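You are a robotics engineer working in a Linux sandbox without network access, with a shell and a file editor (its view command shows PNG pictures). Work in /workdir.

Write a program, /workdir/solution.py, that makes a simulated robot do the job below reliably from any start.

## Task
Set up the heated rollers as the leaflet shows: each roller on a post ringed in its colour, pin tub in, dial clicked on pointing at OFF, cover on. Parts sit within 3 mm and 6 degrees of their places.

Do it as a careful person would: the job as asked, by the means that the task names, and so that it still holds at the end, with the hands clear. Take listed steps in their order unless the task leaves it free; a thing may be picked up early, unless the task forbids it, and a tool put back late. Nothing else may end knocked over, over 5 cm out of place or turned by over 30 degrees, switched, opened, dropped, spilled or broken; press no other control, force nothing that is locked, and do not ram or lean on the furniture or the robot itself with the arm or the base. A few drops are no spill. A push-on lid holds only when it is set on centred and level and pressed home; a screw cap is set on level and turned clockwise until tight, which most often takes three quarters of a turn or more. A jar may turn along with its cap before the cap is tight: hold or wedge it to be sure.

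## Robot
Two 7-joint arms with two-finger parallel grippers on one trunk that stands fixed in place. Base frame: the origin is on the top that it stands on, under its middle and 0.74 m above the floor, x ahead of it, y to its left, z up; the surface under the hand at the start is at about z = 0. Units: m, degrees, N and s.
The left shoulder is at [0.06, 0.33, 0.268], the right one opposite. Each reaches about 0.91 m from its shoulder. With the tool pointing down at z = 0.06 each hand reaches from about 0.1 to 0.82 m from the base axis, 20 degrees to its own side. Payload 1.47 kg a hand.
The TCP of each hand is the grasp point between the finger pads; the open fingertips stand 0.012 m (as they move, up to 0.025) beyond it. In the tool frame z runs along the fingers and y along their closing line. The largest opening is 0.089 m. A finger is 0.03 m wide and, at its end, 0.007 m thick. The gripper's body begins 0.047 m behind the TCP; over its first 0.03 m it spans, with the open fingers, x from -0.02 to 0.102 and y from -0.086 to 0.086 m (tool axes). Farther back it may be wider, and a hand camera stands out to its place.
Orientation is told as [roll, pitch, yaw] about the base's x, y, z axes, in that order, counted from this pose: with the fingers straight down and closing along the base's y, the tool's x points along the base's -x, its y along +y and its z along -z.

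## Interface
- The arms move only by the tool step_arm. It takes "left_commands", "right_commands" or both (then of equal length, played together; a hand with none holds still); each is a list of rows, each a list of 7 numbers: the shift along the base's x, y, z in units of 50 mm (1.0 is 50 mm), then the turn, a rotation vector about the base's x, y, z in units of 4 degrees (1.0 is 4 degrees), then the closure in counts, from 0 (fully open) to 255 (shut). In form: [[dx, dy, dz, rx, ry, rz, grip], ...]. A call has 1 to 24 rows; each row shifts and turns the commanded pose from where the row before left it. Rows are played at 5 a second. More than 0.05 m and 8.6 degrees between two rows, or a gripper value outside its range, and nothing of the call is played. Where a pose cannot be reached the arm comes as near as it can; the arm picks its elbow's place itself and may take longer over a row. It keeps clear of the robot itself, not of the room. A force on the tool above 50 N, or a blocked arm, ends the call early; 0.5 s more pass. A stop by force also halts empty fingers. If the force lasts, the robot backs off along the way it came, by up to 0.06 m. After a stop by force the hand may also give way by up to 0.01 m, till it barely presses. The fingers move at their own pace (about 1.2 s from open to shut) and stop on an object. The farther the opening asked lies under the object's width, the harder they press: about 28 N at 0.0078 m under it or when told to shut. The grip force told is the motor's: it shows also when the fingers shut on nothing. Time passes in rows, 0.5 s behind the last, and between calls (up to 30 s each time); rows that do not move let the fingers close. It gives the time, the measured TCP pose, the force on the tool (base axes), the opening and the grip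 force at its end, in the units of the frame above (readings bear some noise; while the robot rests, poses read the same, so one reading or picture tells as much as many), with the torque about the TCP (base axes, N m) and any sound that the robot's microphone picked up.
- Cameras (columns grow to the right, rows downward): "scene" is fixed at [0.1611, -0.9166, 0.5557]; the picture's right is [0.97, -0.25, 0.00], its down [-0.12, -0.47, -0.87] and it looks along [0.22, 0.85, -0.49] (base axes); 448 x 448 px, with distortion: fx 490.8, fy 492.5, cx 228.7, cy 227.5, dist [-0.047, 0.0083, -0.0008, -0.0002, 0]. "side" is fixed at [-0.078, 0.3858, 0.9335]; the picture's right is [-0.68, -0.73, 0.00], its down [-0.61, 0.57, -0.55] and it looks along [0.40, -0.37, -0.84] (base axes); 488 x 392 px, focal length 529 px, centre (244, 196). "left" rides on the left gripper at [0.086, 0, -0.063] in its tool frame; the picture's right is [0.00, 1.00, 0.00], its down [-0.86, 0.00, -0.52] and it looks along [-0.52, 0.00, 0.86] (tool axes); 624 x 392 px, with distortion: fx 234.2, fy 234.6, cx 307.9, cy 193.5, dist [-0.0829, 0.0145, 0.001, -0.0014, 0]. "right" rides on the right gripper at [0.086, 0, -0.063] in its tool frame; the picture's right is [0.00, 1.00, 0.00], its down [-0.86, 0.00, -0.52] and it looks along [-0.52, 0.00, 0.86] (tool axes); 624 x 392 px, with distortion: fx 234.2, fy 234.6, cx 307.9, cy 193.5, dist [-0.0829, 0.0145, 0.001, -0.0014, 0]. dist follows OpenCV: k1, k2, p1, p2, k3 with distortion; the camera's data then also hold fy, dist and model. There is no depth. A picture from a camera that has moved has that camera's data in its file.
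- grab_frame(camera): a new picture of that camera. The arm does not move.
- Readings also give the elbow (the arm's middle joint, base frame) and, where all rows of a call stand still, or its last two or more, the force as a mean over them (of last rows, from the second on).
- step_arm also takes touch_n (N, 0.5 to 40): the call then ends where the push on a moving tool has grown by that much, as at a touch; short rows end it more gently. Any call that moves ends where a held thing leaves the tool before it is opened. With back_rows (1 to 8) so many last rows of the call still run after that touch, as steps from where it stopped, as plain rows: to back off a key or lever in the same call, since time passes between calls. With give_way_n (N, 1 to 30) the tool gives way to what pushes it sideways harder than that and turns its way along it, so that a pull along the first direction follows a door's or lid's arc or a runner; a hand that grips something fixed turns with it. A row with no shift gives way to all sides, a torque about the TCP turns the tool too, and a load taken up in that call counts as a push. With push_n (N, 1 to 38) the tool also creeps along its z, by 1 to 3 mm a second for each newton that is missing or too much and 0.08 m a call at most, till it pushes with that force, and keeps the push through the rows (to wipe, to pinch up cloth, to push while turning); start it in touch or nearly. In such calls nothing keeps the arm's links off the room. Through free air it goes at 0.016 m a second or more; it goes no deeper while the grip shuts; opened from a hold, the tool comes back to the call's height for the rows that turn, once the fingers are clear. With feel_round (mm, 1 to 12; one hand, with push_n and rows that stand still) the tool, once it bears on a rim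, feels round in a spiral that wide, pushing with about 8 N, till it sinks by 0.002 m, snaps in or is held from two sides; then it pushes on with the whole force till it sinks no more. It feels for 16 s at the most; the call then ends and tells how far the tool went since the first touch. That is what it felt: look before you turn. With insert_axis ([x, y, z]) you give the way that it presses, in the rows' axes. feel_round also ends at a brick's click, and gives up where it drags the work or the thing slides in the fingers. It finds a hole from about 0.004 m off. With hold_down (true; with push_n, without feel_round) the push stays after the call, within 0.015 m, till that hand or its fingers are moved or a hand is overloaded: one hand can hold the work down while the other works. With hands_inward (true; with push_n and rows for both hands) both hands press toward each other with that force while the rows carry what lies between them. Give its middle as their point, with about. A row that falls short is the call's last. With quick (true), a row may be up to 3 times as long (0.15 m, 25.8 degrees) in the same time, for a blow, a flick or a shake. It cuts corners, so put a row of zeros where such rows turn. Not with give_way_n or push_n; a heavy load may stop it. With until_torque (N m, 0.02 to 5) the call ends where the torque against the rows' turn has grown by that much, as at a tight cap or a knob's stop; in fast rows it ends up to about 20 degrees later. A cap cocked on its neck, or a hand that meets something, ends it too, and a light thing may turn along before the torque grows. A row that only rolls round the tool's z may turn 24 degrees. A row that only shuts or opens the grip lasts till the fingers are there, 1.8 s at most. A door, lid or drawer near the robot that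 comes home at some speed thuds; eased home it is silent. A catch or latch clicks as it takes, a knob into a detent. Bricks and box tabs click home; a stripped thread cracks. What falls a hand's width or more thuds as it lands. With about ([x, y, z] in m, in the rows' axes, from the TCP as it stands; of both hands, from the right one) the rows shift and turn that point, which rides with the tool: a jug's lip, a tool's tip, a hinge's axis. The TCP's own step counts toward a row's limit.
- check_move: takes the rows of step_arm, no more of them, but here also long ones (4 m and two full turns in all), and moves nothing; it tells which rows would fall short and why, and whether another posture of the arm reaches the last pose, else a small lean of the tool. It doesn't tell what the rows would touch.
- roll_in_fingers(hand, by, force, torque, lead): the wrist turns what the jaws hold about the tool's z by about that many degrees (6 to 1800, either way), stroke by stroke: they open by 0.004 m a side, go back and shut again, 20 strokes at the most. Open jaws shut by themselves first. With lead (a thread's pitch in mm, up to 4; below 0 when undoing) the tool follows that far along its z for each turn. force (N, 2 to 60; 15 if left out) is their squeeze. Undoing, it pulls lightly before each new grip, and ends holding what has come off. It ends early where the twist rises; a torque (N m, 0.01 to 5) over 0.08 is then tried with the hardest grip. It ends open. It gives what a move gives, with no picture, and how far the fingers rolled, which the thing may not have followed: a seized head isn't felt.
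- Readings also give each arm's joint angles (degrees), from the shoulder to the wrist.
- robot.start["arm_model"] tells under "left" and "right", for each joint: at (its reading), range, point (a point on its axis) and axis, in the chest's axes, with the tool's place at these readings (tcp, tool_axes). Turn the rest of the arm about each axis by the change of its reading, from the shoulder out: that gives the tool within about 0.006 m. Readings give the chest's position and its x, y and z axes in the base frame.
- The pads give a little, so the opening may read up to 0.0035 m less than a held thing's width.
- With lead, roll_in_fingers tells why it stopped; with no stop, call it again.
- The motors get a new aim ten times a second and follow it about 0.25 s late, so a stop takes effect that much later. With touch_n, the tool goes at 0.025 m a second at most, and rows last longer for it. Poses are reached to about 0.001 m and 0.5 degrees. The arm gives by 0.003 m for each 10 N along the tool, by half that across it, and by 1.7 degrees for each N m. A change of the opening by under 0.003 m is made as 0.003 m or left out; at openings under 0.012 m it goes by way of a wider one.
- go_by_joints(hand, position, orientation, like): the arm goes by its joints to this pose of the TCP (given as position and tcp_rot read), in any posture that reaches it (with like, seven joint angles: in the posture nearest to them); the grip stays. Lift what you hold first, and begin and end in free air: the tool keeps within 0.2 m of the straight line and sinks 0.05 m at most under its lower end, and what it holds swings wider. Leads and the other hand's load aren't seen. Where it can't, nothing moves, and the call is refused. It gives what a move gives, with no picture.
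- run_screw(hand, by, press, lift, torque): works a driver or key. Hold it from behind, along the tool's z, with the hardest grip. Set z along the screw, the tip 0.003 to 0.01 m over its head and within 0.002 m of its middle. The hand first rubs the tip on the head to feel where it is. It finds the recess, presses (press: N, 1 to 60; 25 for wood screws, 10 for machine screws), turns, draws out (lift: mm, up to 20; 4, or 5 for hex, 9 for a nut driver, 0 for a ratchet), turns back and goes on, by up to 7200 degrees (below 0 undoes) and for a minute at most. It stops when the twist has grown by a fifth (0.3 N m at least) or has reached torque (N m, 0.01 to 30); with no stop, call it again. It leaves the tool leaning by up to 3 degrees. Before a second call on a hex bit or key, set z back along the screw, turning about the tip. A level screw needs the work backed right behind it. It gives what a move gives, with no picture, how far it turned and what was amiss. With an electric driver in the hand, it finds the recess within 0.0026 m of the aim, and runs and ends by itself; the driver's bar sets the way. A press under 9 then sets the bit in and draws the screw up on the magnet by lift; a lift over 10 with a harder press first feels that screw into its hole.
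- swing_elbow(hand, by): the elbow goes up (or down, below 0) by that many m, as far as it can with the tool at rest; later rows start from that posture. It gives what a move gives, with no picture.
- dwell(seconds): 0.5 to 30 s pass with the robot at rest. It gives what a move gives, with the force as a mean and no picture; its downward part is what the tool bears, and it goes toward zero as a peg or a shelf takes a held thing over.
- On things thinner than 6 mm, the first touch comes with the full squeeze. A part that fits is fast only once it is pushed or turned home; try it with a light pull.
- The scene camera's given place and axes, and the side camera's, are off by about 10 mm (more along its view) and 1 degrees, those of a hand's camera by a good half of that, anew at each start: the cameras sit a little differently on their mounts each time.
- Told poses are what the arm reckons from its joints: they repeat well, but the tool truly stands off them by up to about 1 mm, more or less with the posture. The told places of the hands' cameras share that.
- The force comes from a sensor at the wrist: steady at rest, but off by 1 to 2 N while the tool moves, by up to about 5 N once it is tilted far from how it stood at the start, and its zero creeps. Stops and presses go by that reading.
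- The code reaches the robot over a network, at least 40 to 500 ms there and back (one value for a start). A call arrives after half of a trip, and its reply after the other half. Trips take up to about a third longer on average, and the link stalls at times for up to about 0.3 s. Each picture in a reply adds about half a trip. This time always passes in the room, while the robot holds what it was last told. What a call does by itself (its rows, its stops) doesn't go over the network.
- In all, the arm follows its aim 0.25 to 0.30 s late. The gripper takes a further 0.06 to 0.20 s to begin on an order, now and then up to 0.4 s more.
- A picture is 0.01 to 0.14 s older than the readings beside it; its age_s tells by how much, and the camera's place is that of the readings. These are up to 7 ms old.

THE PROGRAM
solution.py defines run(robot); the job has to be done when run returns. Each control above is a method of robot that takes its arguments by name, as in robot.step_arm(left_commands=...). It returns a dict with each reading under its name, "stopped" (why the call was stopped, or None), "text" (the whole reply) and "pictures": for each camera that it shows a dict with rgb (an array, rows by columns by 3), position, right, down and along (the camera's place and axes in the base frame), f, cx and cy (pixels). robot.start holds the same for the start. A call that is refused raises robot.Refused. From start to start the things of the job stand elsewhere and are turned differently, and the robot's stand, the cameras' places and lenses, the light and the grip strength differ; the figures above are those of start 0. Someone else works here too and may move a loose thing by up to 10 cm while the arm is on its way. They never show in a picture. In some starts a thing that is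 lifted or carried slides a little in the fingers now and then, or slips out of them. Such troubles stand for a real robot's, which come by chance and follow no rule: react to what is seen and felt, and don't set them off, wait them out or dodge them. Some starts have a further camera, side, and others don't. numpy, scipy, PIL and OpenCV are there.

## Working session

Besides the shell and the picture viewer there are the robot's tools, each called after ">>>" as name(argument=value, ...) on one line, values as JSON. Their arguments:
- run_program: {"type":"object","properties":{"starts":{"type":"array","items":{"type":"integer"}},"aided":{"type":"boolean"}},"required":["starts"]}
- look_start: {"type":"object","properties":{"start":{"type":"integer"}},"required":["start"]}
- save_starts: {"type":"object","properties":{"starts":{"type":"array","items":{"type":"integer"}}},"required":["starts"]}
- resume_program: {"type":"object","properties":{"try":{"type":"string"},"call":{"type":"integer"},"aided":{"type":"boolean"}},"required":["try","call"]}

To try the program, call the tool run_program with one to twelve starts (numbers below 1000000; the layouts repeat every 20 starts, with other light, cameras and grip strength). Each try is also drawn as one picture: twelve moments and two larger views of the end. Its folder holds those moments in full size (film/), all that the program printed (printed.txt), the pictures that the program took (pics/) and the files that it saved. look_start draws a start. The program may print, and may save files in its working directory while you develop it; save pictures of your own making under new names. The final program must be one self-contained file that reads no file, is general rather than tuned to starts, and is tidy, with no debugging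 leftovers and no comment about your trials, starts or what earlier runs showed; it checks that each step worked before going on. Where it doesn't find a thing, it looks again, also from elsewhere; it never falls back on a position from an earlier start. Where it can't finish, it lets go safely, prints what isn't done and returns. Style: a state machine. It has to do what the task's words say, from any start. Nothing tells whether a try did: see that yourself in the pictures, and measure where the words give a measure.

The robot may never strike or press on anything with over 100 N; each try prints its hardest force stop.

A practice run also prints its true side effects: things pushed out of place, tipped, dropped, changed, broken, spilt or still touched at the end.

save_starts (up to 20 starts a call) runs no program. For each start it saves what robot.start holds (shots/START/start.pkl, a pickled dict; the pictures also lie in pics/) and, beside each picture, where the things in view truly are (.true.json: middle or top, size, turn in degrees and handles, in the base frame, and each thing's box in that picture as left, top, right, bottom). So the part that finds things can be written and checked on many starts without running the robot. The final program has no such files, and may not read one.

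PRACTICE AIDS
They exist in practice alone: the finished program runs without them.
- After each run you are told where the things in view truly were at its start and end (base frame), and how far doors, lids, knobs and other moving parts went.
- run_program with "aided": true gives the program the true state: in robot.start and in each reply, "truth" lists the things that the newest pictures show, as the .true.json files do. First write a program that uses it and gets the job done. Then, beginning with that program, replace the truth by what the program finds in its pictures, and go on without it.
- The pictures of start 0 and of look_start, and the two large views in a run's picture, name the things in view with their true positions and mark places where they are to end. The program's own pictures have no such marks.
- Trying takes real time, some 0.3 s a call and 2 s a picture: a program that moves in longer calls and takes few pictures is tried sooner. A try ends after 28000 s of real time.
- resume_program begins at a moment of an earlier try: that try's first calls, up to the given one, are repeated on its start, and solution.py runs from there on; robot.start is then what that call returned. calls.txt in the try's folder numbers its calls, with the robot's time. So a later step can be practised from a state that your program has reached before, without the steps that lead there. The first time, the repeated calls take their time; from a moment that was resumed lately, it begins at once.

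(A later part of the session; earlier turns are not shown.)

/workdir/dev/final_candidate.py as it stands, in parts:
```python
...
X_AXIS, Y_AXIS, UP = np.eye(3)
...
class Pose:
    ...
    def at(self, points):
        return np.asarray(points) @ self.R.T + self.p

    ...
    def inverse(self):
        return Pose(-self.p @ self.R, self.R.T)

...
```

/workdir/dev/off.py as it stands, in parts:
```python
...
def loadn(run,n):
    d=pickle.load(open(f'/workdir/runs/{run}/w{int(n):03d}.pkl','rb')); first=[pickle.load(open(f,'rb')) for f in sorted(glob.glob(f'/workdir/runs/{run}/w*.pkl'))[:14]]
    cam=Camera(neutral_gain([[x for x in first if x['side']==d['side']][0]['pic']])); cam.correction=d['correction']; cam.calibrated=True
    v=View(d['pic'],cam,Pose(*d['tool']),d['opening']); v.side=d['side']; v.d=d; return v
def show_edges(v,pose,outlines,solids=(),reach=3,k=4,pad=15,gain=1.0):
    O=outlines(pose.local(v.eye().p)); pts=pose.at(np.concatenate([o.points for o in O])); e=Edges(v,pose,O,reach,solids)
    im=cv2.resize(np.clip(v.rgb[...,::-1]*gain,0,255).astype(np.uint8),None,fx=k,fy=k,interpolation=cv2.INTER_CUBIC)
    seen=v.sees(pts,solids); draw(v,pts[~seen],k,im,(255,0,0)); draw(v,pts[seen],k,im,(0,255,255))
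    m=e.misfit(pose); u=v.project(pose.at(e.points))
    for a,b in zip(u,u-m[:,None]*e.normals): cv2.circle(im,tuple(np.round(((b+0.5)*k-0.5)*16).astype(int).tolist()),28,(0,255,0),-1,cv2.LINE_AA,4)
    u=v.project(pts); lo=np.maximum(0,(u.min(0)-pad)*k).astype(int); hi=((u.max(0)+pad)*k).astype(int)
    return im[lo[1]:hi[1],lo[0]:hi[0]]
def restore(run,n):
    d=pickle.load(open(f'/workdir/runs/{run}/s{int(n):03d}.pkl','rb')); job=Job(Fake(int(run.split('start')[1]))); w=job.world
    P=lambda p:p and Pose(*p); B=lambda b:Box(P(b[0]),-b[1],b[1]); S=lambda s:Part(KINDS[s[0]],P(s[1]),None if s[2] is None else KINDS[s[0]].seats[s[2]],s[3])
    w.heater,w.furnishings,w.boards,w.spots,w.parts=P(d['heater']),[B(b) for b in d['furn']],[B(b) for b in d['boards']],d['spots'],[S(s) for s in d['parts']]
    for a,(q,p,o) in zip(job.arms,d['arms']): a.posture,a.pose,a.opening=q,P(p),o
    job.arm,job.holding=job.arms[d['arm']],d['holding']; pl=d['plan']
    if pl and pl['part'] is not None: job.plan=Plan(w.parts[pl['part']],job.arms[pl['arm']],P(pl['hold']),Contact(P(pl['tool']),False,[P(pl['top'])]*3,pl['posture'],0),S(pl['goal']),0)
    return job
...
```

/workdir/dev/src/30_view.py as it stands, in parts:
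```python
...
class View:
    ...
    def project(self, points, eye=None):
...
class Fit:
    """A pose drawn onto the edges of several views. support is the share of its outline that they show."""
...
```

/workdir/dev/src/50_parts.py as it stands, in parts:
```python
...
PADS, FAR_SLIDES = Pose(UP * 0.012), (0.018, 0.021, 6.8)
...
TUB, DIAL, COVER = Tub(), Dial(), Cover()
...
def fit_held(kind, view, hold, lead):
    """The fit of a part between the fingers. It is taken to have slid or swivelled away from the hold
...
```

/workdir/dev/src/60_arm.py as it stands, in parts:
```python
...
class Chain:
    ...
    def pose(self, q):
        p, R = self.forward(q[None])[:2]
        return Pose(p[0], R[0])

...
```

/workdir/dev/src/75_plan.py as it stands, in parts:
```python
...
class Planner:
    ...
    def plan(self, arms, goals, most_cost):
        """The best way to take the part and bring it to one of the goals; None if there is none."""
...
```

```bash
cd /workdir/dev; cat > t73.py <<'E'
from off import *
run='032_start2028'
job=restore(run,104); hold=job.plan.hold; k=TUB
ims=[]
for n in (83,):
    v=loadn(run,n)
    firm=Fit(v.tool@hold.inverse(),k.held_outlines,[v],[8e-4,0.001,4e-4,0.003,0.008,0.003],pivot=hold@PADS)
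    best=fit_held(k,v,hold,0.22)
    print(firm.support,firm.hits,firm.expected,best.support,best.hits,best.expected)
    ims+= [show_edges(v,f.pose,k.held_outlines,k=5,pad=25) for f in (firm,best)]
    u=v.project(firm.pose.at(UP*0.03)).astype(int); ims.append(cv2.resize(v.rgb[max(0,u[1]-70):u[1]+70,u[0]-80:u[0]+80,::-1],None,fx=5,fy=5,interpolation=cv2.INTER_CUBIC))
H=max(i.shape[0] for i in ims)
cv2.imwrite('/workdir/view/a.png',np.hstack([np.pad(i,((0,H-i.shape[0]),(0,4),(0,0))) for i in ims]))
E
python t73.py; sed -n 1,400p src/30_view.py
```

```text
0.4583333333333333 [22] [48] 0.717391304347826 [33] [46]
# ---------------------------------------------------------------- pictures

# Each colour's hue with its spread, and the saturations from which it counts at all and in full; glare pales some.
HUES = {"pink": (336, 19, 0.18, 0.30), "purple": (266, 24, 0.22, 0.34), "teal": (181, 24, 0.20, 0.32),
        "yellow": (45, 10, 0.54, 0.66), "wood": (29, 13, 0.19, 0.31), "blue": (220, 15, 0.49, 0.61)}
GLARE_HUES = {"pink": (320, 30, 0.07, 0.13), "purple": (268, 16, 0.16, 0.23)}
LEVELS = 160


def ramp(value, low, high):
    return np.clip((value - low) / (high - low), 0, 1)


def neutral_gain(pictures):
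    """Channel gains that turn the pale parts of these pictures grey."""
    pixels = np.concatenate([picture["rgb"][::3, ::3].reshape(-1, 3) for picture in pictures]) / 255
    top = pixels.max(1)
    pale = pixels[(top > 0.5) & (top < 0.98) & (top - pixels.min(1) < 0.25 * top)]
    if len(pale) < 100:
        return np.ones(3)
    return 1 / np.median(pale / pale.mean(1, keepdims=True), axis=0)


class Camera:
    """What is learnt about one hand camera: its colour cast and how it truly sits on its mount."""

    def __init__(self, gain):
        self.gain = gain
        self.correction = np.zeros(6)
        self.calibrated = False


class View:
    """One picture of a hand camera. tool is the TCP's pose; links are the robot's solids that may show in it."""

    def __init__(self, picture, camera, tool, opening, links=()):
        self.camera, self.tool, self.opening, self.links = camera, tool, opening, links
        self.rgb = np.ascontiguousarray(picture["rgb"], np.uint8)
        axes = np.c_[picture["right"], picture["down"], picture["along"]]
        self.told = Pose(picture["position"], Rotation.from_matrix(axes).as_matrix())
        self.focal = np.array([picture["f"], picture.get("fy", picture["f"])], float)
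        self.centre = np.array([picture["cx"], picture["cy"]], float)
        self.dist = np.array(picture.get("dist", np.zeros(5)), float)
        self.size = np.array(self.rgb.shape[1::-1])
        self.cache = {}

    def eye(self, correction=None):
        correction = self.camera.correction if correction is None else correction
        return self.told @ Pose(correction[:3], turn(correction[3:]))

    def project(self, points, eye=None):
        q = (eye or self.eye()).local(points)
        depth = np.maximum(q[..., 2], 1e-3)
        x, y = q[..., 0] / depth, q[..., 1] / depth
        k1, k2, p1, p2, k3 = self.dist
        r = np.minimum(x * x + y * y, 4.0)
        bend = 1 + r * (k1 + r * (k2 + r * k3))
        return np.stack([x * bend + 2 * p1 * x * y + p2 * (r + 2 * x * x),
                         y * bend + p1 * (r + 2 * y * y) + 2 * p2 * x * y], -1) * self.focal + self.centre

    def on_level(self, pixels, z):
        """Where the pixels' lines of sight meet the height z."""
        matrix = np.array([[self.focal[0], 0, self.centre[0]], [0, self.focal[1], self.centre[1]], [0, 0, 1]])
        plain = cv2.undistortPoints(np.array(pixels, float).reshape(-1, 1, 2), matrix, self.dist).reshape(-1, 2)
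        eye = self.eye()
        rays = np.c_[plain, np.ones(len(plain))] @ eye.R.T
        return eye.p + rays * ((z - eye.p[2]) / np.minimum(rays[:, 2], -1e-3))[:, None]

    def channel(self, name):
        """The picture of one quality of the pixels, in LEVELS steps to 1."""
        if name not in self.cache:
            self.cache[name] = np.uint8(np.clip(self.compute(name) * LEVELS + 0.5, 0, 255))
        return self.cache[name]

    def compute(self, name):
        if name == "roller":
            return np.max([self.channel(colour) for colour in ("pink", "purple", "teal")], 0) / LEVELS
        if name == "black":
            dark = cv2.morphologyEx(self.channel("dark"), cv2.MORPH_CLOSE, np.ones((5, 5)))
            return ramp(cv2.morphologyEx(dark, cv2.MORPH_TOPHAT, np.ones((51, 51))) / LEVELS, 0.1, 0.25)
        if name == "spark":
            return cv2.morphologyEx(self.channel("white"), cv2.MORPH_TOPHAT, np.ones((7, 7))) / LEVELS
        colours = cv2.GaussianBlur(self.rgb * np.float32(self.camera.gain / 255), (0, 0), 0.7)
        hue, saturation, value = cv2.split(cv2.cvtColor(colours, cv2.COLOR_RGB2HSV))
        if name == "white":
            return value * (1 - saturation)
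        if name == "dark":
            return -0.5 * np.log((value + 0.06) / 1.2)
        if name == "grey":
            return ramp(saturation, 0.36, 0.26) * ramp(value, 0.1, 0.16)
        if name == "pale":
            return ramp(saturation, 0.36, 0.26) * ramp(value, 0.55, 0.7)

        def likeness(middle, spread, least, most):
            off = np.abs((hue - middle + 180) % 360 - 180)
            return ramp(off, spread + 4, spread - 4) * ramp(saturation, least, most)

        plain = likeness(*HUES[name]) * ramp(value, 0.05, 0.10)
        return np.maximum(plain, likeness(*GLARE_HUES[name]) * ramp(value, 0.72, 0.84)) if name in GLARE_HUES else plain

    def free(self):
        """255 where the picture is neither hidden by the robot nor at its border."""
        key = ("free", self.camera.calibrated)
        if key not in self.cache:
            rows, columns = self.size[::-1] // 8
            ground = self.on_level(grid(np.arange(rows), np.arange(columns))[:, ::-1] * 8 + 3.5, 0)
            hidden = np.zeros(len(ground), bool)
            for link in self.links:
                hidden |= crosses(link, ground, self.eye().p, 0)
            mask = cv2.resize(np.uint8(~hidden).reshape(rows, columns), tuple(self.size), 0, 0, 0, cv2.INTER_NEAREST)
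            for solid in finger_solids(self.opening) + PALM_SOLIDS:
                pixels = np.clip(self.project(self.tool.at(solid.corners())), -2000, 2000)
                cv2.fillConvexPoly(mask, cv2.convexHull(np.round(pixels).astype(np.int32)), 0)
            width = 5 if self.camera.calibrated else 41
            mask = cv2.erode(mask, np.ones((width, width), np.uint8))
            mask[:3], mask[-3:], mask[:, :3], mask[:, -3:] = 0, 0, 0, 0
            self.cache[key] = mask * 255
        return self.cache[key]

    def is_free(self, pixels):
        return sample(self.free(), pixels) > 252

    def read_pixels(self, name, pixels):
        """A channel's values at these pixels; with "colour", their red, green and blue."""
        if name == "colour":
            return sample(self.rgb, pixels) * (self.camera.gain / 255)
        return sample(self.channel(name), pixels) / np.float32(LEVELS)

    def read(self, name, points):
        return self.read_pixels(name, self.project(points))

    def sees(self, points, solids=(), margin=0.0005):
        """Which points lie in the picture with none of the solids before them."""
        seen = self.is_free(self.project(points))
        eye = self.eye().p
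        for solid in solids:
            index = np.flatnonzero(seen)
            if len(index):
                seen[index] = ~crosses(solid, points[index], eye, margin)
        return seen


def crosses(solid, points, eye, margin):
    """Whether the lines from the points to the eye pass through the solid."""
    start, end = solid.pose.local(points), solid.pose.local(eye)
    along = end - start
    along[np.abs(along) < 1e-9] = 1e-9
    round_solid = isinstance(solid, Cylinder)
    half = (solid.half[[0, 0, 1]] if round_solid else solid.half) + margin
    first, second = (-half - start) / along, (half - start) / along
    enter, leave = np.minimum(first, second).max(1), np.maximum(first, second).min(1)
    if round_solid:
        a, b = (along[:, :2] ** 2).sum(1), (along[:, :2] * start[:, :2]).sum(1)
        root = np.sqrt(np.maximum(b * b - a * ((start[:, :2] ** 2).sum(1) - half[0] ** 2), 0))
        enter, leave = np.maximum(enter, (-b - root) / a), np.minimum(leave, (-b + root) / a)
    return np.maximum(enter, 0.002 / np.linalg.norm(along, axis=1)) < np.minimum(leave, 1)


def sample(image, pixels):
    flat = np.clip(pixels.reshape(-1, 2), -9, 9999).astype(np.float32)
    count = len(flat)
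    flat = np.concatenate([flat, np.zeros((1024 - count % 1024, 2), np.float32)]).reshape(-1, 1024, 2)
    values = cv2.remap(image, flat, None, cv2.INTER_LINEAR, borderMode=cv2.BORDER_REPLICATE)
    return values.reshape((-1,) + image.shape[2:])[:count].reshape(pixels.shape[:-1] + image.shape[2:])


class Outline:
    """Points on a thing's edge in its own frame, with the edge's direction, the way out of it,
    and the channel that is higher inside than outside; with "colour", any change across the edge counts."""

    def __init__(self, points, tangents, outward, channel):
        self.points, self.channel = points, channel
        self.tangents = np.broadcast_to(tangents, points.shape)
        self.outward = np.broadcast_to(outward, points.shape)


def disc_outline(centre, radius, channel, count=24):
    ring = circle(count)
    return Outline(centre + ring * radius, np.cross(UP, ring), ring, channel)


def line_outline(start, end, outward, channel, count):
    share = np.linspace(0.06, 0.94, count)[:, None]
    return Outline(start + share * (end - start), unit(end - start), np.array(outward, float), channel)


def cylinder_outlines(eye, radius, low, high, channel, ends=(True, True), bevel=0.001):
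    """The silhouette of a cylinder on the z axis as seen from eye."""
    ring = circle(28)
    facing, distance = ring @ eye > radius, np.hypot(eye[0], eye[1])
    outlines = []
    for z, sign, wanted in ((low, -1, ends[0]), (high, 1, ends[1])):
        rim = ring[facing != (sign * (eye[2] - z) > 0)]
        if wanted:
            from_side = np.abs(rim @ eye - radius)[:, None] > abs(eye[2] - z)
            points = rim * radius + UP * z - bevel * np.where(from_side, rim, sign * UP)
            outlines.append(Outline(points, np.cross(UP, rim), rim + sign * UP, channel))
    if distance > radius * 1.05:
        for sign in (-1, 1):
            side = turn(UP * sign * np.arccos(radius / distance)) @ unit([eye[0], eye[1], 0])
            count = int(np.clip((high - low) / 0.005, 3, 12))
            outlines.append(line_outline(side * radius + UP * low, side * radius + UP * high, side, channel, count))
    return outlines


def end_outlines(eye, radius, z, sign):
    """The edge between a cylinder's wall and its end at height z, if that end faces the eye."""
    ring = circle(28)[circle(28) @ eye > radius]
    facing = sign * (eye[2] - z) > 0.01 and len(ring)
    return [Outline(ring * radius + UP * z, np.cross(UP, ring), ring, "colour")] if facing else []


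def box_outlines(eye, low, high, channel, spacing=0.004):
    """The silhouette of an upright box as seen from eye."""
    bounds = np.array([low, high], float)
    outlines = []
    for i, j, k in ((0, 1, 2), (1, 2, 0), (2, 0, 1)):
        for side_i, side_j in grid((0, 1), (0, 1)):
            outward, start = np.zeros(3), bounds[0].copy()
            outward[[i, j]] = 2 * side_i - 1, 2 * side_j - 1
            start[[i, j]] = bounds[side_i, i], bounds[side_j, j]
            facing = (eye - start) * outward > 0
            if facing[i] != facing[j]:
                end = start.copy()
                end[k] = bounds[1, k]
                outlines.append(line_outline(start, end, outward, channel, int((end[k] - start[k]) / spacing) + 1))
    return outlines


def rectangle_outlines(frame, half, channel):
    """The edges of a rectangle that lies in the frame's x-y plane."""
    outlines = []
    for i, sign in grid((0, 1), (-1, 1)):
        outward, along = frame.R[:, i] * sign, frame.R[:, 1 - i] * half[1 - i]
        middle = frame.p + outward * half[i]
        outlines.append(line_outline(middle - along, middle + along, outward, channel, 24))
    return outlines


class Silhouette:
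    """The points of a thing's outlines that a view should show, with their pixels and the way out across them."""

    def __init__(self, view, pose, outlines, solids=()):
        self.view = view
        points, tangents, outward = (np.concatenate([getattr(o, name) for o in outlines])
                                     for name in ("points", "tangents", "outward"))
        seen = view.sees(pose.at(points), solids)
        self.points = points[seen]
        self.channels = np.repeat([o.channel for o in outlines], [len(o.points) for o in outlines])[seen]
        self.least = np.where(np.isin(self.channels, list(HUES)), 0.35, 0.07)
        probes = pose.at([points, points + 1e-4 * tangents, points + 1e-4 * outward])
        self.pixels, ahead, beyond = view.project(probes)[:, seen]
        self.normals = unit((ahead - self.pixels)[:, ::-1] * (1, -1))
        self.normals *= np.where(((beyond - self.pixels) * self.normals).sum(1) < 0, -1, 1)[:, None]

    def drop(self, pixels, gap):
        """How much each point's channel falls across its row of pixels, from gap inside to gap outside."""
        drop, out = np.zeros(pixels.shape[:2]), gap * self.normals[:, None]
        for name in np.unique(self.channels):
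            own = self.channels == name
            inside, outside = self.view.read_pixels(name, np.array([pixels[own] - out[own], pixels[own] + out[own]]))
            if name == "colour":
                drop[own] = np.linalg.norm(inside - outside, axis=2) / np.sqrt((inside + outside).sum(2) + 0.5)
            else:
                drop[own] = inside - outside
        return drop

    def contrast(self, points, gap):
        """How sharp the outline is in the picture, for each of several places of its points."""
        drop = self.drop(self.view.project(points).transpose(1, 0, 2), gap)
        return np.clip(drop / (2.5 * self.least[:, None]), -0.5, 1).sum(0)


def search(pose, outlines, views, steps, solids=(), pivot=None, gap=1.5):
    """The pose at which the views show the sharpest outline, of those that these steps of the pivot give."""
    frame = pose @ (pivot or Pose(R=pose.R.T))
    turns, scores = turn(steps[:, 3:]), -0.01 * np.linalg.norm(steps, axis=1)
    for view in views:
        silhouette = Silhouette(view, pose, outlines(pose.local(view.eye().p)), solids)
        points = frame.local(pose.at(silhouette.points))
        scores += silhouette.contrast(frame.at(points @ turns.transpose(0, 2, 1) + steps[:, None, :3]), gap)
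    best = scores.argmax()
    return frame @ Pose(steps[best, :3], turns[best]) @ frame.inverse() @ pose


def span(half, step):
    return np.arange(-half, half + step / 2, step)


class Edges:
    """Where a view shows the edges that a thing at this pose should have, searched within reach pixels."""

    def __init__(self, view, pose, outlines, reach, solids=()):
        silhouette = Silhouette(view, pose, outlines, solids)
        points, pixels, normals = silhouette.points, silhouette.pixels, silhouette.normals
        self.view, self.expected = view, len(points)

        offsets = span(reach, 0.5)
        drop = sum(silhouette.drop(pixels[:, None] + offsets[:, None] * normals[:, None], gap) for gap in (1, 1.5))
        best = np.argmax(drop * (1 - 0.4 * (offsets / reach) ** 2), 1)
        strong = drop[np.arange(len(best)), best] / 2 > silhouette.least

        # The colour's change across the edge, summed up, places it to a fraction of a pixel.
        found = offsets[best]
        for _ in range(2):
            across = found[:, None] + span(2.25, 0.5)
            colours = view.read_pixels("colour", pixels[:, None] + across[..., None] * normals[:, None])
            outside = colours[:, -2:].mean(1, keepdims=True)
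            change = colours[:, :2].mean(1, keepdims=True) - outside
            share = ((colours - outside) * change).sum(2) / ((change ** 2).sum(2) + 1e-6)
            found = found + np.clip(0.5 * share.sum(1) - 2.5, -1, 1)
        good = strong & view.is_free(pixels + (found[:, None] + 1) * normals)
        self.points, self.normals = points[good], normals[good]
        self.targets = ((pixels * normals).sum(1) + found)[good]

    def misfit(self, pose, eye=None):
        return (self.view.project(pose.at(self.points), eye) * self.normals).sum(1) - self.targets


class Fit:
    """A pose drawn onto the edges of several views. support is the share of its outline that they show."""

    def __init__(self, pose, outlines, views, spread, solids=(), reaches=(6, 4, 2.5, 2), pivot=None):
        """spread is how far the pose may be off, along and about the axes of the pivot, a frame on the thing;
        without one, along and about those of the base."""
        pivot = pivot or Pose(R=pose.R.T)
        start = pose @ pivot

        def prior(step):
            return (start.step_to(pose.nudged(step) @ pivot).reshape(2, 3) @ start.R).ravel() / spread

        for reach in reaches:
            edges = [Edges(view, pose, outlines(pose.local(view.eye().p)), reach, solids) for view in views]
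            step = solve_robust(lambda x: np.concatenate([e.misfit(pose.nudged(x)) for e in edges]),
                                np.zeros(6), prior, 0.6 * reach, 3)
            pose = pose.nudged(step)
        self.pose = pose
        self.hits = np.array([(np.abs(e.misfit(pose)) < 1.2).sum() for e in edges])
        self.expected = np.array([e.expected for e in edges])
        self.support = self.hits.sum() / max(self.expected.sum(), 12)
```

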